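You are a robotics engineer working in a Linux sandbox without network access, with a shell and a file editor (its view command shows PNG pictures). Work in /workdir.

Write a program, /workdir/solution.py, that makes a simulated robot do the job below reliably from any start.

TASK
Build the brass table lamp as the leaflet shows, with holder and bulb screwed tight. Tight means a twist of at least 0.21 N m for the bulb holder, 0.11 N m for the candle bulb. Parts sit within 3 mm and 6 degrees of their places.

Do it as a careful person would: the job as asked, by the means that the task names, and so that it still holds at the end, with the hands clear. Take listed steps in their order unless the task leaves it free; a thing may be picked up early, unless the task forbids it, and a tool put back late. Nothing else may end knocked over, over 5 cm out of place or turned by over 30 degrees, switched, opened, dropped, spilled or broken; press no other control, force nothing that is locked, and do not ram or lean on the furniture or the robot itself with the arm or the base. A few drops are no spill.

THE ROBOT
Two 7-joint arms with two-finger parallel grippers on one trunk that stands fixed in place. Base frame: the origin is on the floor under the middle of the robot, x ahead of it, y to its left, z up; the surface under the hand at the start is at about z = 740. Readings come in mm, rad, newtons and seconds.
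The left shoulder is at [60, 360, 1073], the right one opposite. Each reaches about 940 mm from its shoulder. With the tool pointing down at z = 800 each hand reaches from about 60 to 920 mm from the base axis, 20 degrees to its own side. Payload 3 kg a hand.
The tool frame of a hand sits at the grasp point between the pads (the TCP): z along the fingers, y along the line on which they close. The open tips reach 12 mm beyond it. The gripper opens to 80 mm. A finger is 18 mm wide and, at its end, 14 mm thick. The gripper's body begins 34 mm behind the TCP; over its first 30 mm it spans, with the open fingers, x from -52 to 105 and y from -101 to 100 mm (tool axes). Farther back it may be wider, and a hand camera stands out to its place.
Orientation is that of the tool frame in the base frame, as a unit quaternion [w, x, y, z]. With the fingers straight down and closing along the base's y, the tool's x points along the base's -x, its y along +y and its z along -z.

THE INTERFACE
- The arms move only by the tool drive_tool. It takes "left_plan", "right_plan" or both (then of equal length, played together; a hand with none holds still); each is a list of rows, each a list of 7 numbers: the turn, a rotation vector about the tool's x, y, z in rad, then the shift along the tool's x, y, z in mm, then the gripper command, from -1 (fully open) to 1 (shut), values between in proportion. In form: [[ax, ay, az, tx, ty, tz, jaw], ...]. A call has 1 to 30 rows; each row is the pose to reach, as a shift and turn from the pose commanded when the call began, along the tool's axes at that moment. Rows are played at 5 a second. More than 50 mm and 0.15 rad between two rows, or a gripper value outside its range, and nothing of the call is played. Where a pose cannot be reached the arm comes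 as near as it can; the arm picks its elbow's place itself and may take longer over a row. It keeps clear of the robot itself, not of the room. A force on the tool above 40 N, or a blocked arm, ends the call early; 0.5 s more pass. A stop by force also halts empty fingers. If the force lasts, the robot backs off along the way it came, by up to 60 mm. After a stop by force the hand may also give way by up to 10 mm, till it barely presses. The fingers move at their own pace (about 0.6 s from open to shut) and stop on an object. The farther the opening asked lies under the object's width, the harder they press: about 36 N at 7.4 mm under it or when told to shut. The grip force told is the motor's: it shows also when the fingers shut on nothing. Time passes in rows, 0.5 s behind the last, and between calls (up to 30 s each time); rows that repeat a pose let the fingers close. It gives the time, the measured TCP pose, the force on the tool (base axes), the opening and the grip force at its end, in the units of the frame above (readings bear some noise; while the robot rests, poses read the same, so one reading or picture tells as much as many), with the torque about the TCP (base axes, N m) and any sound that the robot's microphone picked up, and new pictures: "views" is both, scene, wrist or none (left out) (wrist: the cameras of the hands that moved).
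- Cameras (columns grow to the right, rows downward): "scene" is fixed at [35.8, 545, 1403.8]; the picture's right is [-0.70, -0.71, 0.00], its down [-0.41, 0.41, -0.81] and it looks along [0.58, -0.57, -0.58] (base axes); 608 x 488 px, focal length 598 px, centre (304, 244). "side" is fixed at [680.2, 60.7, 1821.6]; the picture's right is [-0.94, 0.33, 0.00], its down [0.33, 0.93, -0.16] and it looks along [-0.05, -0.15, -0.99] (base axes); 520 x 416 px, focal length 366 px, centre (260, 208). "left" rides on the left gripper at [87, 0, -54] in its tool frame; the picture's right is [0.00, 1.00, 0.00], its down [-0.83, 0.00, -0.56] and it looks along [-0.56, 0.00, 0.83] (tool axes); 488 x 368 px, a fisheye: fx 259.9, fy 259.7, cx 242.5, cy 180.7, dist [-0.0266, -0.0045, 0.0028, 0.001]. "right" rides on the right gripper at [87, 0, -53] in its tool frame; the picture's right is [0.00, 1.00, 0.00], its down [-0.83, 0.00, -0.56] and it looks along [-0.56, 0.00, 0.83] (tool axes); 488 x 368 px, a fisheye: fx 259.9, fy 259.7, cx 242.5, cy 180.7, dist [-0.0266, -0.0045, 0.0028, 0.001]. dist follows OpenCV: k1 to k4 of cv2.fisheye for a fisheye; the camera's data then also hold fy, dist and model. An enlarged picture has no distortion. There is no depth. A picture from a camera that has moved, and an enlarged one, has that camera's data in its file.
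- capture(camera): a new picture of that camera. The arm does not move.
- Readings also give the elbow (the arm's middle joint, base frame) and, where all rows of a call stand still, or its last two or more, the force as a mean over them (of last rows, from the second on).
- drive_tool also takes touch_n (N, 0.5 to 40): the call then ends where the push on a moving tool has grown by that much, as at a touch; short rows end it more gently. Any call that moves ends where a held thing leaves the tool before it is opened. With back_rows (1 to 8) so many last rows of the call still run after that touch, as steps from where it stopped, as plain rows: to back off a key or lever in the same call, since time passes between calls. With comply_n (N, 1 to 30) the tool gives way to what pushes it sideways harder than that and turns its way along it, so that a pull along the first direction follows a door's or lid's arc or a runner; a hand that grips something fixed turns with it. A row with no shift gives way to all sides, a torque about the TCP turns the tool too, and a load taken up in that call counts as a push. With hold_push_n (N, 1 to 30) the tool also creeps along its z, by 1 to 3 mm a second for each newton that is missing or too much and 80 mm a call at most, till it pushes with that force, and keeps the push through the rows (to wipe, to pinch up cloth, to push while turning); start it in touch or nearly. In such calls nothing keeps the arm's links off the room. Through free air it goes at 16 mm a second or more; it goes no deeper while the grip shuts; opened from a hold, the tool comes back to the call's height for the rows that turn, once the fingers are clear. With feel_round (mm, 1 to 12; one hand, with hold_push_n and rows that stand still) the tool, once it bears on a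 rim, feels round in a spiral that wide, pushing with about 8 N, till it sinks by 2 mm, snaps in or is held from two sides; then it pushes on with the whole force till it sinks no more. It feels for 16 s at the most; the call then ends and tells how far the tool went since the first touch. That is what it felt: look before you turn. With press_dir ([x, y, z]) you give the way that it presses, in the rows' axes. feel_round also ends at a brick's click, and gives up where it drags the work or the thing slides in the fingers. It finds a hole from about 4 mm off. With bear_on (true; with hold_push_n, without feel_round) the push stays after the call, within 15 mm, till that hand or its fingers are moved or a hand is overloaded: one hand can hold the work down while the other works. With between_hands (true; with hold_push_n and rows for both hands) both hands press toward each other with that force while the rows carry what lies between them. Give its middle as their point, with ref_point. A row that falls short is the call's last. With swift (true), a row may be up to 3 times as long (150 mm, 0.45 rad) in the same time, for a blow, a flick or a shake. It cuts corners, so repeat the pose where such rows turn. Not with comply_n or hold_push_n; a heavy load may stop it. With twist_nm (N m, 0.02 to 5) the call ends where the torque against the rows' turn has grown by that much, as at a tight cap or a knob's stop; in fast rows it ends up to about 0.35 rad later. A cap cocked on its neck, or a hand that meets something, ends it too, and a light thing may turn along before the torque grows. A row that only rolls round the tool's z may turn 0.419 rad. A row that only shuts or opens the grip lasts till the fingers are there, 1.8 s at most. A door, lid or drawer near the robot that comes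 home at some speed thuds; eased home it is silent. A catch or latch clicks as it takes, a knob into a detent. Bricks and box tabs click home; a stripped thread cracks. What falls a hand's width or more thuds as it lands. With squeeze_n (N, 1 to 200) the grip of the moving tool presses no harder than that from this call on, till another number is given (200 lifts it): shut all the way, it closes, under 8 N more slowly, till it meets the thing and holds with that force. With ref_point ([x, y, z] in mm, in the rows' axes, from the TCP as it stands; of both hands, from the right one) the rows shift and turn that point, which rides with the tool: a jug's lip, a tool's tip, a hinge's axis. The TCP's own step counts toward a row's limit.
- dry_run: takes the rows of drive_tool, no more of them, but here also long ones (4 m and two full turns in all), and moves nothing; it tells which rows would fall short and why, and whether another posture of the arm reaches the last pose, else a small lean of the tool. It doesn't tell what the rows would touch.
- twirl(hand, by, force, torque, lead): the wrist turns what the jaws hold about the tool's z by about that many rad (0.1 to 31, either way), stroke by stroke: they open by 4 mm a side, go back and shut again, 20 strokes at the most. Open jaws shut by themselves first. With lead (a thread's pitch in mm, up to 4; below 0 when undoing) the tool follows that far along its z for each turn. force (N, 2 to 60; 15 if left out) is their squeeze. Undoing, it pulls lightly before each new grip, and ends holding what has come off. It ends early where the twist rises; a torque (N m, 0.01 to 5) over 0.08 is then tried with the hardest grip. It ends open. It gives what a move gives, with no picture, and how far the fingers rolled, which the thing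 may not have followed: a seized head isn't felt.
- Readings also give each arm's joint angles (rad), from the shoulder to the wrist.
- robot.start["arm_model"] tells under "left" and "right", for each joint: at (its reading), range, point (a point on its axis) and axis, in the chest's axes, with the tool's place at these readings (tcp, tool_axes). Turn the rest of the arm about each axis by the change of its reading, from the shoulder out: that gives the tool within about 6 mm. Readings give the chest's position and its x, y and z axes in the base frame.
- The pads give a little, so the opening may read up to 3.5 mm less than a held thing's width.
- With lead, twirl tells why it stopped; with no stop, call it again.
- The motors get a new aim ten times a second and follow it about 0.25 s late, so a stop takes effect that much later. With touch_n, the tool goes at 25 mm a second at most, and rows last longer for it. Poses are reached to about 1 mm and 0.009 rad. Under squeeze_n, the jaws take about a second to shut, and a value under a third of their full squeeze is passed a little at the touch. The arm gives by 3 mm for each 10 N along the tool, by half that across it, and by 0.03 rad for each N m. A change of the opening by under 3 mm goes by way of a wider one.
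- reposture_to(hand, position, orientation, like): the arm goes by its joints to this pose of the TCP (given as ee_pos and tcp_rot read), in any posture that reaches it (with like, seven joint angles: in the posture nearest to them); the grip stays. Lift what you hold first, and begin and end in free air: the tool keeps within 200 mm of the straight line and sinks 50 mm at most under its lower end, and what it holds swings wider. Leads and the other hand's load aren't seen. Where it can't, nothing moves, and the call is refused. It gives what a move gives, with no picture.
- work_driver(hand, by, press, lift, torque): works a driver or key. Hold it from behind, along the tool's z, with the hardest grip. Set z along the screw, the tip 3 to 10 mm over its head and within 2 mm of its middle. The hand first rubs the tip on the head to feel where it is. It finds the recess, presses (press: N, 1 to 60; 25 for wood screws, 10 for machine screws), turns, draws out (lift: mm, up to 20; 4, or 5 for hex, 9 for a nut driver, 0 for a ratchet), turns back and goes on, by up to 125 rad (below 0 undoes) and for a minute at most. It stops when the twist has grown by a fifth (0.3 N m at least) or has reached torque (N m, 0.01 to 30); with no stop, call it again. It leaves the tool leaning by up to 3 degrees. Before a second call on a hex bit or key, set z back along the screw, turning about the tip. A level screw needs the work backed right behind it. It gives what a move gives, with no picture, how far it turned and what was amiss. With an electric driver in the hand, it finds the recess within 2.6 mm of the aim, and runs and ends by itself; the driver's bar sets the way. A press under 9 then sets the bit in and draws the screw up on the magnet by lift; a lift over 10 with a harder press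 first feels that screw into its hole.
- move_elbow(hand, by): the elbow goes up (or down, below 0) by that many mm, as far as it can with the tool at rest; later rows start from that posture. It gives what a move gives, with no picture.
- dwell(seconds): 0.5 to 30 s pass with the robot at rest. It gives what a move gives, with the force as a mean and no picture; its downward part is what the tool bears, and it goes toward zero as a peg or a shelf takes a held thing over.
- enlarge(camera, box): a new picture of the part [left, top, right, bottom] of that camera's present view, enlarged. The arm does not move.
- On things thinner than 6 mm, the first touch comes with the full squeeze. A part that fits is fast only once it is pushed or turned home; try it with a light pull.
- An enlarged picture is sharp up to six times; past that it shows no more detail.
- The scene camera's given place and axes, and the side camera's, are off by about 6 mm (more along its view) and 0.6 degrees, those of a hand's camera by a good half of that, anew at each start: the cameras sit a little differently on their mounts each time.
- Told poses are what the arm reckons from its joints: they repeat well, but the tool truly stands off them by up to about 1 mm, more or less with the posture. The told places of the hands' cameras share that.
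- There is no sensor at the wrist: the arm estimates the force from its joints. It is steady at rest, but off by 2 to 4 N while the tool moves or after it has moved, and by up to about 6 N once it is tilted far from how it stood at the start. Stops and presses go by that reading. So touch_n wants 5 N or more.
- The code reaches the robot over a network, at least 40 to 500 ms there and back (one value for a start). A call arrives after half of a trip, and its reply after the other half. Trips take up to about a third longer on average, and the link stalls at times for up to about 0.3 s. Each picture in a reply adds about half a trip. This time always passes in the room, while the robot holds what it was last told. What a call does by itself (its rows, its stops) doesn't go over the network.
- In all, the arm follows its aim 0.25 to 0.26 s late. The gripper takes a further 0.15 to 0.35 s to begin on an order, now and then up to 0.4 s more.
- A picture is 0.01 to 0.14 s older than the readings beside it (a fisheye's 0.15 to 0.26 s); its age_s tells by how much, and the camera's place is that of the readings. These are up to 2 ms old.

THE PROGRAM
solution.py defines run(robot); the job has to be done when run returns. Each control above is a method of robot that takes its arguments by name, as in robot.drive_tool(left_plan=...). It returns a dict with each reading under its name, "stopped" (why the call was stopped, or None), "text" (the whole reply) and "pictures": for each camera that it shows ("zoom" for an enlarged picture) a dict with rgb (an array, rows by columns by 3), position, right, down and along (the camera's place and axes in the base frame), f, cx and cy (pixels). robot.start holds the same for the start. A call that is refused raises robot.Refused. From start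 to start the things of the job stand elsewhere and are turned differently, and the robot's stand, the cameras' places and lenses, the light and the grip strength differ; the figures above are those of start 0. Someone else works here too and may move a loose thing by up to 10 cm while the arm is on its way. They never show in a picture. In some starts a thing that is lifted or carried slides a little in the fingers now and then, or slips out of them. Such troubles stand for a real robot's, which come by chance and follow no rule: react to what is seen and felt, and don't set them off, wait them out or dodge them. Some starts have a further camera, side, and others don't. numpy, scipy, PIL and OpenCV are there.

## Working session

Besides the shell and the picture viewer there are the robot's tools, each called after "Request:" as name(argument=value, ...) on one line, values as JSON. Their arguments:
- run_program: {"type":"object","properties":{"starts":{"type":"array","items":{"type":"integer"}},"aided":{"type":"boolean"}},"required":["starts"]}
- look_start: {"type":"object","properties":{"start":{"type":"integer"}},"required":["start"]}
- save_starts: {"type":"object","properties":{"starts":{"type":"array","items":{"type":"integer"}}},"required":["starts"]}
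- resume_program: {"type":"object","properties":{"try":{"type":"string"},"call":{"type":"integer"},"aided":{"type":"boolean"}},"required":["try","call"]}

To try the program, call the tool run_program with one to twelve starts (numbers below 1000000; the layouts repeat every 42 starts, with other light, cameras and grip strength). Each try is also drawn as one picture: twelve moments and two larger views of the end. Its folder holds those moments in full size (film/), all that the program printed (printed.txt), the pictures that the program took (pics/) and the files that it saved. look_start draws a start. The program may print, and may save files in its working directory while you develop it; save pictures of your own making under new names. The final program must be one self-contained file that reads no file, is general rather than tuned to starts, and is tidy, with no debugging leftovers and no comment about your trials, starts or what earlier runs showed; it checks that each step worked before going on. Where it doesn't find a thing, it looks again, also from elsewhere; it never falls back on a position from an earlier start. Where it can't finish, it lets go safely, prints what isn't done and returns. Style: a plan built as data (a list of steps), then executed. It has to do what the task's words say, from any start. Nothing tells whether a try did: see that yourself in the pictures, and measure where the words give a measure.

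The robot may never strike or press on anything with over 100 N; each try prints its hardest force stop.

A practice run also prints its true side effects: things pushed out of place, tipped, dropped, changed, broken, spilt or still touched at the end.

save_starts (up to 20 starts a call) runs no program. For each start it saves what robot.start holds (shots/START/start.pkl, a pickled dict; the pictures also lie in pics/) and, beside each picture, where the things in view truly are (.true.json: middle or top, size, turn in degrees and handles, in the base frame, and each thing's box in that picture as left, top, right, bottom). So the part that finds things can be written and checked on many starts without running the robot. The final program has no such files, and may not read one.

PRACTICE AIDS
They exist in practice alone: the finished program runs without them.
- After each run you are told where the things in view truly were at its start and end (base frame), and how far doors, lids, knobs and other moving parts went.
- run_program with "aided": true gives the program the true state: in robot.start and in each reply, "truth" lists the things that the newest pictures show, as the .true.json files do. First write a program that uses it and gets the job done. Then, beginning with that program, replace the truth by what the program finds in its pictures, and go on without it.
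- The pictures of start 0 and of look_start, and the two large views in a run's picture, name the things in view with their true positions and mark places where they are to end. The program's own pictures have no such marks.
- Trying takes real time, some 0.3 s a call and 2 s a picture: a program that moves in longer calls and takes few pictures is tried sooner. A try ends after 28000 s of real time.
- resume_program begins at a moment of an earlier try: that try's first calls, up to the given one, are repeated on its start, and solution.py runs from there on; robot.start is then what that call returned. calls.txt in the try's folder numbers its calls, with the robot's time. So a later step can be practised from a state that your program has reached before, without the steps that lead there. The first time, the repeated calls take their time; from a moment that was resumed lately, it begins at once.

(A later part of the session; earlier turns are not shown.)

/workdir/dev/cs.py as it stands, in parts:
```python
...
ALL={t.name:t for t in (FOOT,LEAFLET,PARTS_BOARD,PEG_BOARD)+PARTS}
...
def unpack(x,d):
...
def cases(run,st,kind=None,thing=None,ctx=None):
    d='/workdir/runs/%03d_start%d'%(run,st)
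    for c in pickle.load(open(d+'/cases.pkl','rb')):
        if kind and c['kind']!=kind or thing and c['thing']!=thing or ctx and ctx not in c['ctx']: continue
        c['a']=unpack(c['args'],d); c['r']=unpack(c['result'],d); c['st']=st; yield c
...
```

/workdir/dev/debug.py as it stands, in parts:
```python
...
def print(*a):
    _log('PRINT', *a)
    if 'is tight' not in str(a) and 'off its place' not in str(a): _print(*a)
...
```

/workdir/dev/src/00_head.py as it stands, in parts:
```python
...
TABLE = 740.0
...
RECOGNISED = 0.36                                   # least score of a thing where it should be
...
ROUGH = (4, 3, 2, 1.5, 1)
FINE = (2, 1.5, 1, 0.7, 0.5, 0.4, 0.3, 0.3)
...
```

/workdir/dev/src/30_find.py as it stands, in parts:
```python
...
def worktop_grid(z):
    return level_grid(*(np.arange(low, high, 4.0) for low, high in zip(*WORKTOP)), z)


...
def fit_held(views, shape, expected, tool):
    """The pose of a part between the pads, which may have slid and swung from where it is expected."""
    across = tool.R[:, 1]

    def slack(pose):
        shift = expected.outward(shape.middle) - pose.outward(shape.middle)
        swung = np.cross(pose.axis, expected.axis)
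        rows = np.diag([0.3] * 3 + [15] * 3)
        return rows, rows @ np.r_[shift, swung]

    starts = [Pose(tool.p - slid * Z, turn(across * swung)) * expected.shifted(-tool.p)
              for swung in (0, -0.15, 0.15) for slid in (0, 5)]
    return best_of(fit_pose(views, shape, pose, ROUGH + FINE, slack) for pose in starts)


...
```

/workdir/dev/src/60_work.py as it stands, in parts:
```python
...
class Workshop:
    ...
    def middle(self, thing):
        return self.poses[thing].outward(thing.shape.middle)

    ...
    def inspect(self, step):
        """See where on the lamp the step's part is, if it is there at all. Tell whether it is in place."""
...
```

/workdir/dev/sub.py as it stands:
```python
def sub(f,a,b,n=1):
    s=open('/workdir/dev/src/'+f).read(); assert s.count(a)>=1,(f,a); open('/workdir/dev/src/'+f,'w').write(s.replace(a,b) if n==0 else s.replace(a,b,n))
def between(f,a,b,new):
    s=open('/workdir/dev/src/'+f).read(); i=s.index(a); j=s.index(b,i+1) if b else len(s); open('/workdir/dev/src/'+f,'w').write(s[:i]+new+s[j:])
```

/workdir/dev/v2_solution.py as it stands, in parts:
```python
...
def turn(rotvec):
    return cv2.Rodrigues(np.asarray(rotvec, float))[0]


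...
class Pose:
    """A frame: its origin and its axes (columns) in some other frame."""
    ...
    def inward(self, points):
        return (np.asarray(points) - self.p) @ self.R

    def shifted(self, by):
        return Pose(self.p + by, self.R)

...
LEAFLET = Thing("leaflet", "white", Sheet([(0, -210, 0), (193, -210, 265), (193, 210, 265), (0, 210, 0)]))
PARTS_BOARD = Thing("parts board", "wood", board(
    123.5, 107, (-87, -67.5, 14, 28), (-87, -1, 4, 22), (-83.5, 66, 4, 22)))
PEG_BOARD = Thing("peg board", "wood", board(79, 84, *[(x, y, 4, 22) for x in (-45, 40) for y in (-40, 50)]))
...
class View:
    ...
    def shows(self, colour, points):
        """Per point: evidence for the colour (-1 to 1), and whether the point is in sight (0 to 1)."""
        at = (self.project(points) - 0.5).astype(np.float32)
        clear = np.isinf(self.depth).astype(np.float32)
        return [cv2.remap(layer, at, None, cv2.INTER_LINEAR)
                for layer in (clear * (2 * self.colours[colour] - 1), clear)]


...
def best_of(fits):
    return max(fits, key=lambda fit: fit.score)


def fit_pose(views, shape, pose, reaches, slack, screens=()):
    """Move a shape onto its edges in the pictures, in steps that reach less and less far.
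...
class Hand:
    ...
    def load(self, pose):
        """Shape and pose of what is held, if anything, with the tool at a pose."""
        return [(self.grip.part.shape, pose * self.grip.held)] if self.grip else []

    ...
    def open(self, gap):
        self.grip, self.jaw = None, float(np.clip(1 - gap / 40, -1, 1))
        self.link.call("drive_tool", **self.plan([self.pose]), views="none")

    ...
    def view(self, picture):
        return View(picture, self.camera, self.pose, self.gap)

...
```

View /workdir/dev/m.png

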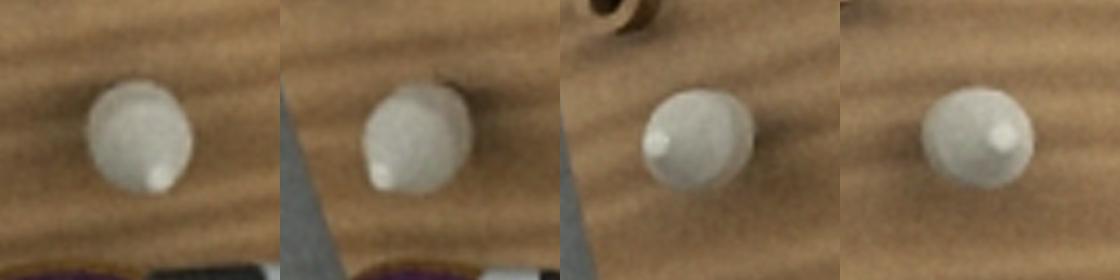

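```bash
cd /workdir/dev; python3 - <<'E'
from sub import *
sub('30_find.py', '''    starts = [Pose(tool.p - slid * Z, turn(across * swung)) * expected.shifted(-tool.p)
              for swung in (0, -0.15, 0.15) for slid in (0, 5)]
    return best_of(fit_pose(views, shape, pose, ROUGH + FINE, slack) for pose in starts)
''', '''    def fits(*slides):
        starts = [Pose(tool.p - slid * Z, turn(across * swung)) * expected.shifted(-tool.p)
                  for swung in (0, -0.15, 0.15) for slid in slides]
        return [fit_pose(views, shape, pose, ROUGH + FINE, slack) for pose in starts]

    fit = best_of(fits(0, 5))
    return fit if fit.score > RECOGNISED else best_of([fit, *fits(10, 15)])
''')
E
cat > t57.py <<'E'
from cs import *
import sys
def spots(views, thing, allowed, count, var):
    size = thing.shape.radius / 4.0
    grid = worktop_grid(TABLE + min(thing.shape.middle[2], 35))
    evidence, sight = np.sum([view.shows(thing.colour, grid) for view in views], axis=0)
    share = (evidence + sight) / (2 * sight + 0.5)
    if var=='A': share = share*allowed(grid)
    k = 1.0 if var=='C' else 0.7
    patch = cv2.GaussianBlur(share, (0, 0), 0.4 * size) - k * cv2.GaussianBlur(share, (0, 0), 1.2 * size)
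    patch *= allowed(grid); out = []
    while len(out) < count and patch.max() > 0.05:
        out.append(grid[np.unravel_index(patch.argmax(), patch.shape)])
        patch[np.linalg.norm(grid - out[-1], axis=-1) < thing.shape.radius + 10] = 0
    return out
runs=[(int(f.split('/')[3][:3]),int(f.split('start')[1].split('/')[0])) for f in sorted(glob.glob('/workdir/runs/02[56]_start*/cases.pkl')+glob.glob('/workdir/runs/034_start*/cases.pkl'))]
for run,st in runs[int(sys.argv[1])::2]:
    raw=pickle.load(open('/workdir/runs/%03d_start%d/cases.pkl'%(run,st),'rb')); d='/workdir/runs/%03d_start%d'%(run,st)
    leaf=[c for c in raw if c['kind']=='fit_pose' and c['thing']=='leaflet' and c['ctx']==['do']]
    if not leaf: continue
    n=leaf[-1]['n']; L=best_of(unpack(c['result'],d) for c in leaf if c['n']==n).pose
    first={}
    for c in raw:
        if c['kind']=='sightings' and c['n']==n and c['truth'] and ALL[c['thing']].holds: first.setdefault(c['thing'],c)
    if not first: continue
    views=unpack(next(iter(first.values()))['args'],d)[0]
    def allowed(p):
        x,y,_=np.moveaxis(L.inward(p),-1,0); return ~((x>0)&(np.abs(y)<215+0.5*x))&(p[...,0]>290)&(np.abs(p[...,1])<560)
    line=[]
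    for name,c in first.items():
        th=ALL[name]; t=np.array(c['truth']['centre']); rk=[]
        for var in 'ABC':
            S=spots(views,th,allowed,25,var); r=[i for i,s in enumerate(S) if np.linalg.norm((s-t)[:2])<12+0.6*th.shape.radius]; rk.append(r[0] if r else 99)
        if max(rk)>2: line.append('%s %s'%(name,rk))
    print(run,st,line,flush=True)
E
export OMP_NUM_THREADS=1; (timeout 560 python3 t57.py 0 > a.out 2>&1 &); timeout 560 python3 t57.py 1 > b.out 2>&1; sleep 20; cat a.out b.out | sort | grep -v '\[\]$' | cut -c1-170; cat a.out b.out | wc -l
```

```text
25 23 ['bulb [3, 1, 0]', 'bulb holder [8, 3, 1]']
26 135 ['bulb [7, 2, 1]']
34 221 ['bulb [7, 5, 1]']
35
```

```bash
cd /workdir/dev; python3 - <<'E'
s=open('t57.py').read()
a=s.index("    first={}")
s=s[:a]+'''    first={}
    for c in raw:
        if c['kind']=='sightings' and c['n']==n and c['truth'] and not ALL[c['thing']].holds: first.setdefault(c['thing'],c)
    views=unpack(next(iter(first.values()))['args'],d)[0]
    ft=next(c for c in raw if c['thing']=='foot' and c['n']>=n-30 and c['truth']); first['foot']=ft
    line=[]
    for name,c in first.items():
        th=ALL[name]; t=np.array(c['truth']['centre']); rk=[]
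        def allowed(p):
            x,y,_=np.moveaxis(L.inward(p),-1,0); ok=(p[...,0]>290)&(np.abs(p[...,1])<560)
            if th is not LEAFLET: ok&=~((x>0)&(np.abs(y)<215+0.5*x))
            if th is PARTS_BOARD and 'peg board' in first: ok&=np.linalg.norm((p-first['peg board']['truth']['centre'])[...,:2],axis=-1)>PEG_BOARD.shape.radius
            return ok
        for var in 'AC':
            S=spots(views,th,allowed,6,var); D=[np.linalg.norm((s-t)[:2]) for s in S]; i=int(np.argmin(D)) if D else 99; rk.append('%d/%.0f'%(i,D[i] if D else 0))
        line.append('%s %s'%(name[:4],' '.join(rk)))
    print(st,' | '.join(line),flush=True)
'''
open('t58.py','w').write(s)
E
export OMP_NUM_THREADS=1; (timeout 560 python3 t58.py 0 > a.out 2>&1 &); timeout 560 python3 t58.py 1 > b.out 2>&1; sleep 10; cat a.out b.out | cut -c1-120 | head -36
```

```text
21 leaf 0/78 0/75 | peg  1/10 1/10 | part 0/17 0/17 | foot 0/4 0/4
27 leaf 0/145 0/145 | peg  0/11 0/11 | part 0/64 0/64 | foot 0/10 0/10
30 leaf 0/75 0/75 | peg  1/10 1/10 | part 0/12 0/8 | foot 0/5 0/5
34 leaf 0/93 0/95 | peg  0/9 0/13 | part 0/4 0/9 | foot 0/6 0/6
38 leaf 0/155 0/155 | peg  1/3 0/3 | part 0/16 0/12 | foot 0/6 0/6
8 leaf 2/149 1/152 | peg  1/3 0/3 | part 0/13 0/13 | foot 0/4 0/4
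127 leaf 0/137 0/98 | peg  0/0 0/0 | part 0/47 0/48 | foot 0/4 0/4
129 leaf 0/138 0/138 | peg  0/0 0/0 | part 0/45 0/49 | foot 0/14 0/14
132 leaf 0/155 0/155 | peg  0/3 0/3 | part 0/61 0/61 | foot 0/4 0/4
138 leaf 0/128 0/128 | peg  0/8 0/8 | part 0/47 0/46 | foot 0/8 0/8
141 leaf 0/105 0/86 | peg  0/2 0/2 | part 0/41 0/38 | foot 0/6 0/6
148 leaf 0/147 0/147 | peg  1/12 1/12 | part 0/14 0/12 | foot 0/7 0/7
217 leaf 1/57 0/95 | peg  1/0 0/0 | part 0/10 0/10 | foot 0/6 0/6
224 leaf 1/79 1/79 | peg  1/0 0/0 | part 0/25 0/23 | foot 0/6 0/6
230 leaf 0/156 0/156 | peg  0/2 0/2 | part 0/19 0/19 | foot 0/3 0/3
234 leaf 0/99 0/99 | peg  0/0 0/0 | part 0/35 0/35 | foot 0/7 0/7
246 leaf 0/131 0/131 | peg  0/2 0/2 | part 0/54 0/52 | foot 0/1 0/1
251 leaf 0/98 0/98 | peg  1/10 1/10 | part 0/13 0/13 | foot 0/12 0/12
23 leaf 0/134 0/118 | peg  0/2 0/2 | part 0/37 0/37 | foot 0/11 0/11
29 leaf 0/73 0/59 | peg  0/2 0/2 | part 0/20 0/20 | foot 0/4 0/4
33 leaf 0/141 0/141 | peg  1/0 0/0 | part 0/13 0/13 | foot 0/6 0/6
35 leaf 0/85 0/82 | peg  0/3 0/3 | part 0/45 0/45 | foot 0/13 0/13
40 leaf 0/74 0/70 | peg  0/4 0/4 | part 0/47 0/47 | foot 0/10 0/10
126 leaf 1/153 2/144 | peg  0/10 0/10 | part 0/46 0/46 | foot 0/5 0/5
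128 leaf 0/155 0/155 | peg  1/2 0/2 | part 0/17 0/17 | foot 0/10 0/10
130 leaf 0/72 0/66 | peg  1/3 0/3 | part 0/9 0/9 | foot 0/7 0/7
135 leaf 2/142 2/139 | peg  0/2 0/2 | part 0/15 0/15 | foot 0/13 0/13
139 leaf 0/78 0/67 | peg  1/13 1/13 | part 0/39 0/39 | foot 0/11 0/11
144 leaf 0/62 0/55 | peg  0/3 0/3 | part 0/12 0/11 | foot 0/4 0/4
212 leaf 0/154 0/154 | peg  1/2 0/2 | part 0/20 0/20 | foot 0/10 0/10
221 leaf 0/77 0/70 | peg  0/1 0/1 | part 0/25 0/25 | foot 0/7 0/7
228 leaf 0/67 0/60 | peg  0/3 0/3 | part 0/9 0/7 | foot 0/4 0/4
232 leaf 0/147 0/147 | peg  1/12 1/12 | part 0/14 0/12 | foot 0/11 0/11
238 leaf 0/74 0/66 | peg  0/6 0/6 | part 0/3 0/3 | foot 0/5 0/5
249 leaf 0/86 0/86 | peg  1/5 0/5 | part 0/11 0/11 | foot 0/1 0/1
```

```bash
cd /workdir; ls dev dev/src; wc -l dev/src/*.py
```

```text
dev:
a.out
b.out
build.sh
cs.py
debug.py
dv.py
fake.py
fitprof.py
gt.pkl
gt.py
lg.sh
lint.py
m.png
mont.py
mounts.pkl
prof.out
prof0.py
prof1.py
res.py
sab.py
sab2.py
shift.py
sim.out
sim.py
src
src_before_tidy
sub.py
t1.py
t10.py
t11.py
t12.py
t13.py
t14.py
t2.py
t20.py
t21.py
t22.py
t23.py
t24.py
t25.py
t26.py
t27.py
t28.py
t29.py
t3.py
t30.py
t31.py
t32.py
t33.py
t34.py
t4.py
t40.py
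t41.py
t42.py
t43.py
t44.py
t45.py
t46.py
t47.py
t48.py
t49.py
t5.py
t50.py
t51.py
t52.py
t53.py
t54.py
t55.py
t56.py
t57.py
t58.py
t6.py
t7.py
t8.py
t9.py
tq.py
truth.py
v1_solution.py
v2_solution.py
x1.py
x2.py
x3.py
x4.py
x5.py
x6.py
x7.py
xlib.py

dev/src:
00_head.py
10_geom.py
15_things.py
20_view.py
30_find.py
40_arms.py
50_plan.py
60_work.py
70_run.py
   60 dev/src/00_head.py
  255 dev/src/10_geom.py
   60 dev/src/15_things.py
  213 dev/src/20_view.py
  188 dev/src/30_find.py
  289 dev/src/40_arms.py
  258 dev/src/50_plan.py
  551 dev/src/60_work.py
   25 dev/src/70_run.py
 1899 total
```

```bash
cd /workdir/dev; grep -n "def colour_spots" -A55 src/30_find.py
```

```text
44:def colour_spots(views, thing, allowed, count):
45-    """Allowed places where a patch of the thing's colour and rough size shows."""
46-    size = thing.shape.radius / 4.0
47-    grid = worktop_grid(TABLE + min(thing.shape.middle[2], 35))
48-    evidence, sight = np.sum([view.shows(thing.colour, grid) for view in views], axis=0)
49-    share = allowed(grid) * (evidence + sight) / (2 * sight + 0.5)
50-    patch = cv2.GaussianBlur(share, (0, 0), 0.4 * size) - 0.7 * cv2.GaussianBlur(share, (0, 0), 1.2 * size)
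51-    patch *= allowed(grid)
52-    spots = []
53-    while len(spots) < count and patch.max() > 0.05:
54-        spots.append(grid[np.unravel_index(patch.argmax(), patch.shape)])
55-        patch[np.linalg.norm(grid - spots[-1], axis=-1) < thing.shape.radius + 10] = 0
56-    return spots
57-
58-
59-def match_outline(views, thing, poses, span):
60-    """Slide each pose by up to `span` mm to where the thing's outline holds its colour best.
61-
62-    The fits come best first; a score of 1 means that colour throughout and none of it around.
63-    """
64-    shape = thing.shape
65-    step = float(np.clip(shape.radius / 14, 1.4, 6))
66-    slide, half = int(span / step), int((1.3 * shape.radius + 0.7 * shape.height) / step) + 4
67-    centre = np.mean([pose.outward(shape.middle) for pose in poses], axis=0)
68-    ticks = np.arange(-slide - half, slide + half + 1) * step
69-    grid = level_grid(centre[0] + ticks, centre[1] + ticks, centre[2])
70-    layers = [(view.camera.p, *view.shows(thing.colour, grid)) for view in views]
71-    fits = []
72-    for pose in poses:
73-        corners = pose.outward(shape.corners)
74-        scores, weight = np.zeros((2 * slide + 1,) * 2), 0.1
75-        for eye, evidence, sight in layers:
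76-            cast = eye + (corners - eye) * (centre[2] - eye[2]) / np.minimum(corners[:, 2:] - eye[2], -20)
77-            outline = cv2.convexHull(((cast - centre)[:, 1::-1] / step + half).astype(np.float32))
78-            inside = np.zeros((2 * half + 1,) * 2, np.float32)
79-            cv2.fillConvexPoly(inside, np.round(outline * 16).astype(np.int32), 1, shift=4)
80-            around = cv2.dilate(inside, cv2.getStructuringElement(cv2.MORPH_ELLIPSE, (7, 7))) - inside
81-            kernel = inside / (inside.sum() + 1) - around / (around.sum() + 1)
82-            seen = (np.abs(kernel) * sight[slide:len(ticks) - slide, slide:len(ticks) - slide]).sum()
83-            if seen > 0.4:
84-                scores += cv2.matchTemplate(evidence, kernel, cv2.TM_CCORR)
85-                weight += seen
86-        best = np.unravel_index(scores.argmax(), scores.shape)
87-        fits.append(Fit(pose.shifted(np.r_[(np.array(best) - slide) * step, 0]), scores.max() / weight))
88-    return sorted(fits, key=lambda fit: -fit.score)
89-
90-
91-def sightings(views, thing, allowed):
92-    """Likely poses of a thing anywhere on the worktop, best first."""
93-    fits = []
94-    for spot in colour_spots(views, thing, allowed, 6):
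95-        fit = match_outline(views, thing, thing.shape.stances(spot)[::2], 15 + 0.6 * thing.shape.radius)[0]
96-        again = thing.shape.stances(fit.pose.outward(thing.shape.middle))
97-        fits.append(match_outline(views, thing, again, 6 + 0.15 * thing.shape.radius)[0])
98-    return sorted(fits, key=lambda fit: -fit.score)
99-
```

```bash
cd /workdir/dev; python - <<'E'
from sub import sub
import inspect, sub as S
print(inspect.getsource(S))
E
cat build.sh
```

```text
def sub(f,a,b,n=1):
    s=open('/workdir/dev/src/'+f).read(); assert s.count(a)>=1,(f,a); open('/workdir/dev/src/'+f,'w').write(s.replace(a,b) if n==0 else s.replace(a,b,n))
def between(f,a,b,new):
    s=open('/workdir/dev/src/'+f).read(); i=s.index(a); j=s.index(b,i+1) if b else len(s); open('/workdir/dev/src/'+f,'w').write(s[:i]+new+s[j:])

#!/bin/bash
# ./build.sh [debug]  -> ../solution.py
cd /workdir/dev; cat src/*.py > ../solution.py
if [ -n "$1" ]; then cat debug.py >> ../solution.py; fi
python3 -m py_compile ../solution.py
```

```bash
cd /workdir/dev; python - <<'E'
from sub import sub
sub('30_find.py','share = allowed(grid) * (evidence + sight) / (2 * sight + 0.5)','share = (evidence + sight) / (2 * sight + 0.5)')
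sub('30_find.py','0.4 * size) - 0.7 * cv2.GaussianBlur','0.4 * size) - cv2.GaussianBlur')
E
./build.sh; python lint.py; wc ../solution.py; cat src/00_head.py src/10_geom.py src/15_things.py
```

```text
free unused {'_pose'}
unused def __mul__
edges unused {'_eye'}
get_bearings unused {'_step'}
clear_away unused {'_step'}
 1899 11063 90021 ../solution.py
"""Build the brass table lamp: stack the parts on the foot's rod, screw holder and bulb tight,
and put chimney and shade on.

The hand cameras find every thing by its colour and by fitting its known shape to the pictures'
edges. Grips and paths are chosen against a model of what stands on the worktop. PLAN, at the end
of the file, lists the steps.

Lengths are in mm and, unless said otherwise, in the robot's base frame.
"""
import heapq
from collections import namedtuple
from contextlib import suppress
from dataclasses import dataclass, replace
from functools import cached_property, lru_cache
from itertools import product

import cv2
import numpy as np
from scipy.optimize import least_squares
from scipy.spatial import ConvexHull, cKDTree
from scipy.spatial.transform import Rotation

X, Y, Z = np.eye(3)

# The worktop
TABLE = 740.0
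BOARD = 10.0
WORKTOP = ((230, -800), (1100, 800))    # the bounds within which the table's edges are looked for

# The arm, and the gripper as boxes (x, x, y, y, z, z) in the tool's frame
UPPER_ARM, FOREARM, WRIST_OFFSET, HAND_LENGTH = 326.6, 392.8, 88.0, 207.0
PALM = (-28, 28, -102, 102, -105, -34)
GRIPPER = [(-32, 32, -102, 102, -105, -34), (-52, -28, -20, 20, -80, -44),
           (68, 106, -15, 15, -88, -46), (25, 75, -8, 8, -100, -65)]
REST_POSTURE = (-13, -41, 0, 152, 0, 69, -13)       # joint angles in degrees, with the elbow up
STAND_OFF = 28.0        # how far from a part the fingers pause to take aim

# Pictures
FAINT_EDGE = 8.0
RECOGNISED = 0.36                                   # least score of a thing where it should be
IDENTIFIED = 0.42                                   # and of a loose part, wherever it is
COARSE = (20, 15, 12, 9, 6, 4, 3, 2, 2)             # reaches of the search for edges, step by step
WIDE = (8, 6, 4, 3, 2, 1.5, 1)
ROUGH = (4, 3, 2, 1.5, 1)
FINE = (2, 1.5, 1, 0.7, 0.5, 0.4, 0.3, 0.3)
SURVEY = ((470, 380, 20), (470, 130, 20), (640, 130, 10), (640, 380, 10))   # camera x, y and tool pitch
ATTEMPTS = (0, 0, 1, -1, 0.5, -0.5, 1, -1)          # how far aside each attempt at a step looks from

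# Mean and spread of log(red / green), log(blue / green) and log(green), against the table's grey
COLOURS = {
    "grey": ((0.00, 0.00, -0.08), (0.020, 0.020, 0.20)),
    "wood": ((0.25, -0.32, 0.00), (0.040, 0.050, 0.18)),
    "brass": ((0.25, -0.85, 0.05), (0.060, 0.200, 0.45)),
    "green": ((-0.45, -0.32, -0.45), (0.180, 0.100, 0.30)),
    "white": ((0.035, -0.05, 0.42), (0.025, 0.030, 0.18)),
    "brown": ((0.27, -0.20, -0.75), (0.070, 0.090, 0.35)),
    "black": ((0.06, -0.06, -1.25), (0.070, 0.090, 0.40)),
    "glass": ((0.06, -0.13, -0.08), (0.035, 0.040, 0.20)),
    "purple": ((0.48, 0.45, -1.00), (0.120, 0.160, 0.25)),
}


# --------------------------------------------------------------------------- geometry

def unit(v):
    v = np.asarray(v, float)
    return v / np.sqrt((v * v).sum(-1, keepdims=True) + 1e-24)


def turn(rotvec):
    return cv2.Rodrigues(np.asarray(rotvec, float))[0]


def rotvec(matrix):
    return Rotation.from_matrix(matrix).as_rotvec()


def angle(a, b):
    """Angle between two directions in degrees."""
    return float(np.degrees(np.arccos(np.clip(unit(a) @ unit(b), -1, 1))))


def heading(degrees):
    return np.array([np.cos(np.radians(degrees)), np.sin(np.radians(degrees)), 0.0])


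def tilted(degrees, yaw):
    """The direction that leans so far from straight up, toward a yaw."""
    return np.sin(np.radians(degrees)) * heading(yaw) + np.cos(np.radians(degrees)) * Z


def swing(a, b):
    """The smallest rotation that takes direction a to direction b."""
    axis = np.cross(a, b)
    if np.linalg.norm(axis) < 1e-9:
        axis = np.cross(a, X if abs(a[0]) < 0.9 else Y)
    return turn(unit(axis) * np.radians(angle(a, b)))


def box_distance(points, boxes):
    """Distance from each point to the nearest of some boxes."""
    boxes = np.asarray(boxes)
    outside = np.maximum(np.maximum(boxes[:, ::2] - points[:, None], points[:, None] - boxes[:, 1::2]), 0)
    return np.sqrt((outside ** 2).sum(-1).min(-1))


def box_depth(boxes, pose):
    """How far some boxes that are given in a frame reach below its origin."""
    boxes = np.asarray(boxes)
    return -np.minimum(boxes[:, ::2] * pose.R[2], boxes[:, 1::2] * pose.R[2]).sum(1).min()


def finger_boxes(gap):
    boxes = []
    for x, inner, outer, back, front in ((9.5, 0, 14, -7, 12), (11, 3, 22, -20, -7), (12, 9, 27, -34, -20)):
        boxes += [(-x, x, gap / 2 + inner, gap / 2 + outer, back, front),
                  (-x, x, -gap / 2 - outer, -gap / 2 - inner, back, front)]
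    return boxes


@dataclass(frozen=True, eq=False)
class Pose:
    """A frame: its origin and its axes (columns) in some other frame."""
    p: np.ndarray
    R: np.ndarray

    @staticmethod
    def along(point, axis):
        """The frame at a point with its z along an axis and its y level."""
        z = unit(axis)
        y = unit(np.cross(Z, z)) if np.hypot(*z[:2]) > 1e-9 else Y
        return Pose(np.asarray(point, float), np.column_stack([np.cross(y, z), y, z]))

    @property
    def axis(self):
        return self.R[:, 2]

    def __mul__(self, other):
        return Pose(self.p + self.R @ other.p, self.R @ other.R)

    def inverse(self):
        return Pose(-self.R.T @ self.p, self.R.T)

    def outward(self, points):
        return np.asarray(points) @ self.R.T + self.p

    def inward(self, points):
        return (np.asarray(points) - self.p) @ self.R

    def shifted(self, by):
        return Pose(self.p + by, self.R)

    def is_near(self, other, distance, degrees):
        miss = self.inverse() * other
        return np.linalg.norm(miss.p) < distance and np.linalg.norm(rotvec(miss.R)) < np.radians(degrees)

    def rolled(self, degrees):
        """Turned about its own z."""
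        return Pose(self.p, self.R @ turn(Z * np.radians(degrees)))


class Solid:
    """A solid of revolution about z, given by its closed (r, z) profile, outside to the right."""

    def __init__(self, profile):
        self.profile = np.array(profile, float)
        self.run = np.roll(self.profile, -1, 0) - self.profile
        self.normal = unit(self.run[:, ::-1] * [1, -1])
        self.radius, self.height = self.profile.max(0)
        self.middle = Z * self.height / 2
        corners = np.vstack([self.profile, [[0, 0], [0, self.height]]])
        self.hull = corners[ConvexHull(corners).vertices]
        self.reversible = all((r, self.height - z) in profile for r, z in profile)

    def rings(self, profile, spacing):
        out = []
        for r, z in profile:
            a = np.linspace(0, 2 * np.pi, int(2 * np.pi * r / spacing) + 1, endpoint=False)
            out.append(np.c_[r * np.cos(a), r * np.sin(a), np.full(len(a), z)])
        return np.vstack(out)

    @cached_property
    def corners(self):
        return self.rings(self.hull, self.radius / 4)

    def surface(self, spacing):
        """Points that cover the surface."""
        line = [p + d * t for p, d in zip(self.profile, self.run)
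                for t in np.linspace(0, 1, int(np.linalg.norm(d) / spacing) + 1, endpoint=False)]
        return self.rings(line, min(spacing, self.radius / 4))

    @cached_property
    def skin(self):
        return self.surface(6)

    def flipped(self, pose):
        """The same place, end for end."""
        return Pose.along(pose.outward(2 * self.middle), -pose.axis)

    def depth(self, axis):
        """How far the solid reaches below its origin when its axis points this way."""
        r, z = self.profile.T
        return float(np.max(r * np.hypot(*axis[:2]) - z * axis[2]))

    def resting(self, axis, place, floor):
        """The pose with this axis, the middle over a place and the lowest point on a floor."""
        origin = np.asarray(place) - axis * self.height / 2
        return Pose.along([*origin[:2], floor + self.depth(axis)], axis)

    @cached_property
    def tipping_tilt(self):
        """The tilt, in degrees, from which it no longer falls back onto its base."""
        return angle(self.hull[self.hull[:, 1] == 0, 0].max() * X + self.middle, Z)

    @cached_property
    def lying_tilts(self):
        """The tilts, in degrees, at which it can lie on its side, the most level first."""
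        sides = np.roll(self.hull, -1, 0) - self.hull
        tilts = [angle(dz * X + dr * Z, Z) for corner, (dr, dz) in zip(self.hull, sides)
                 if dz > 12 and 0 < (self.middle[::2] - corner) @ (dr, dz) < dr * dr + dz * dz]
        return sorted(tilts, key=lambda tilt: abs(tilt - 90))

    def stances(self, place):
        """The ways in which it may stand or lie at a place, on the table or on a board."""
        axes = [Z, -Z] + [tilted(tilt, yaw) for tilt in self.lying_tilts for yaw in range(0, 360, 15)]
        return [self.resting(axis, place, TABLE + BOARD / 2) for axis in axes]

    def edges(self, eye):
        """Points and tangents of the contours and creases that are seen from the eye."""
        rho, bearing = np.hypot(*eye[:2]), np.arctan2(eye[1], eye[0])
        spacing = np.clip(self.radius / 8, 1.5, 5)
        points, tangents, outs = [], [], []
        for i, (r, z) in enumerate(self.profile):
            before, after = self.normal[i - 1], self.normal[i]
            if r > 1 and (before @ after < 0.999):
                a = np.linspace(0, 2 * np.pi, max(int(2 * np.pi * r / spacing), 20), endpoint=False)
                toward = np.c_[rho * np.cos(a - bearing) - r, np.full(len(a), eye[2] - z)]
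                fronts = (toward @ before > 0).astype(int) + (toward @ after > 0)
                sharp = before @ after < 0.9
                a = a[(fronts == 1) | (sharp & (fronts == 2))]
                radial = np.c_[np.cos(a), np.sin(a), 0 * a]
                points.append(radial * r + Z * z)
                tangents.append(np.cross(Z, radial))
                out = unit(before + after)
                outs.append(radial * out[0] + Z * out[1])
            dr, dz = self.run[i]
            grazing = after[0] * r + after[1] * (z - eye[2])
            if r + dr / 2 > 1 and abs(grazing) < abs(after[0]) * rho:
                count = int(np.hypot(dr, dz) / spacing + 0.5)
                t = ((np.arange(count) + 0.5) / max(count, 1))[:, None]
                for side in (-1, 1):
                    a = bearing + side * np.arccos(grazing / (after[0] * rho))
                    radial = np.array([np.cos(a), np.sin(a), 0])
                    points.append(radial * (r + dr * t) + Z * (z + dz * t))
                    tangents.append(np.tile(unit(radial * dr + Z * dz), (count, 1)))
                    outs.append(np.tile(radial * after[0] + Z * after[1], (count, 1)))
        points, tangents, outs = map(np.vstack, (points, tangents, outs))
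        seen = ~self.hides(points + 0.15 * outs, eye)
        return points[seen], tangents[seen]

    def hides(self, points, eye):
        """Whether the surface lies between each point and the eye."""
        ray = eye - points
        nr, nz = self.normal.T
        level = (self.normal * self.profile).sum(1) - np.outer(points[:, 2], nz)
        slope = np.outer(ray[:, 2], nz)
        a = np.outer((ray[:, :2] ** 2).sum(1), nr ** 2) - slope ** 2
        b = np.outer((ray[:, :2] * points[:, :2]).sum(1), nr ** 2) + level * slope
        c = np.outer((points[:, :2] ** 2).sum(1), nr ** 2) - level ** 2
        square = np.where(np.abs(nr) < 1e-9, 0, b * b - a * c)
        hit = np.zeros(len(points), bool)
        for side in (-1, 1):
            t = (-b + side * np.sqrt(np.maximum(square, 0))) / np.where(np.abs(a) < 1e-12, 1e-12, a)
            at = points[:, None] + t[..., None] * ray[:, None]
            offset = np.stack([np.hypot(at[..., 0], at[..., 1]), at[..., 2]], -1) - self.profile
            along = (offset * self.run).sum(-1) / (self.run ** 2).sum(-1)
            on = np.abs((offset * self.normal).sum(-1)) < 0.01
            hit |= ((square >= 0) & (t > 0) & (t < 1) & on & (along >= 0) & (along <= 1)).any(1)
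        return hit


class Upright(Solid):
    """A solid that always stands on the table."""

    def stances(self, place):
        return [self.resting(Z, place, TABLE)]


class Sheet:
    """A thing that is known by one flat four-sided face, with pegs (x, y, radius, top) on it."""

    def __init__(self, corners, pegs=()):
        self.corners = np.array(corners, float)
        self.pegs = pegs
        self.middle = self.corners.mean(0)
        self.radius = np.linalg.norm(self.corners - self.middle, axis=1).max()
        self.height = self.corners[:, 2].max()

    @cached_property
    def skin(self):
        a, b, _, d = self.corners
        u, v = (np.linspace(0, 1, int(np.linalg.norm(end - a) / 6) + 1) for end in (b, d))
        face = (a + u[:, None, None] * (b - a) + v[None, :, None] * (d - a)).reshape(-1, 3)
        pegs = [heading(around) * r + [x, y, z] for x, y, r, top in self.pegs
                for around in range(0, 360, 30) for z in (top, top - 6)]
        return np.vstack([face, *pegs])

    def stances(self, place):
        turns = [turn(Z * np.radians(yaw)) for yaw in range(-42, 43, 6)]
        return [Pose(np.r_[(place - R @ self.middle)[:2], TABLE], R) for R in turns]

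    def edges(self, _eye):
        run = np.roll(self.corners, -1, 0) - self.corners
        t = np.linspace(0.03, 0.97, 30)[:, None, None]
        return (self.corners + t * run).reshape(-1, 3), np.tile(unit(run), (30, 1))


# --------------------------------------------------------------------------- the things

@dataclass(frozen=True, eq=False)
class Thing:
    """Something on the worktop, as it looks and as it is handled."""
    name: str
    colour: str
    shape: object
    holds: tuple = ()       # heights and widths at which it can be gripped, the best first
    squeeze: float = 35.0   # the force with which it is carried, N


def ring(*outside):
    """A solid with the bore for the rod, which is chamfered at its lower end."""
    return Solid([(5.3, 0), *outside, (4.5, outside[-1][1]), (4.5, 0.8)])


def board(x, y, *pegs):
    return Sheet([(-x, -y, BOARD), (x, -y, BOARD), (x, y, BOARD), (-x, y, BOARD)], pegs)


ROD_RADIUS, ROD_TOP = 3.75, 161.0

FOOT = Thing("foot", "brass", Upright([
    (0, 1.5), (61, 1.5), (61, 9.65), (51.85, 12.2), (49.25, 17.05), (29.85, 20.9), (28.05, 24),
    (ROD_RADIUS, 24), (ROD_RADIUS, ROD_TOP - 2), (3, ROD_TOP), (0, ROD_TOP)]))
COLLAR = Thing("collar", "brass", ring((24, 0), (23.5, 9.5), (13.9, 14.8), (13, 22)),
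               holds=((5.5, 48), (7, 48)), squeeze=60.0)
COLUMN = Thing("column", "green", ring((14.85, 0), (12.9, 56)),
               holds=((46, 27), (36, 27.5), (24, 28.5), (12, 29)))
BEAD = Thing("bead", "white", ring((11, 0), (17.9, 6.5), (17.9, 19.5), (11, 26)),
             holds=((13, 36), (10, 36), (16, 36)))
SLEEVE = Thing("sleeve", "brown", ring((11, 0), (11, 20)),
               holds=((12, 22), (8, 22), (16, 22), (4, 22)))
CUP = Thing("cup", "brass", ring((28.7, 0), (29, 15), (27.7, 15), (26.4, 4)),
            holds=((9, 58), (5, 57.6)))
HOLDER = Thing("bulb holder", "black",
               Solid([(4.8, 0), (13.8, 0), (14.75, 1.1), (15.05, 38), (14.1, 40), (8.6, 40), (7.3, 38.7),
                      (7, 24), (0, 24), (0, 12), (4.3, 12), (4.3, 0.6)]),
               holds=((30, 30), (22, 30), (10, 29.5)))
BULB = Thing("bulb", "white",
             Solid([(0, 0), (4.6, 0), (6.8, 3.8), (6.8, 15.8), (10.5, 16), (16.4, 29), (16.4, 46.2),
                    (5, 68.2), (3.8, 70), (0, 70)]),
             holds=((38, 33), (33, 33), (43, 33)), squeeze=20.0)
CHIMNEY = Thing("chimney", "glass", Solid([(22, 0), (25, 0), (25, 112), (22, 112)]),
                holds=((98, 50), (80, 50), (56, 50), (32, 50), (14, 50)), squeeze=20.0)
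SHADE = Thing("shade", "purple",
              Solid([(0, 0), (65.9, 0), (64.5, 3.8), (31.9, 72.7), (12, 72.7), (8, 77), (8.1, 92.3),
                     (6.7, 94), (0, 94)]),
              holds=((86, 16), (89, 16), (91, 16)))
LEAFLET = Thing("leaflet", "white", Sheet([(0, -210, 0), (193, -210, 265), (193, 210, 265), (0, 210, 0)]))
PARTS_BOARD = Thing("parts board", "wood", board(
    123.5, 107, (-87, -67.5, 14, 28), (-87, -1, 4, 22), (-83.5, 66, 4, 22)))
PEG_BOARD = Thing("peg board", "wood", board(79, 84, *[(x, y, 4, 22) for x in (-45, 40) for y in (-40, 50)]))

PARTS = (SHADE, CHIMNEY, COLUMN, BULB, BEAD, CUP, COLLAR, HOLDER, SLEEVE)   # the plainest to see first
RINGS = (COLLAR, COLUMN, BEAD, SLEEVE, CUP)
BOARDS = (PARTS_BOARD, PEG_BOARD)
```

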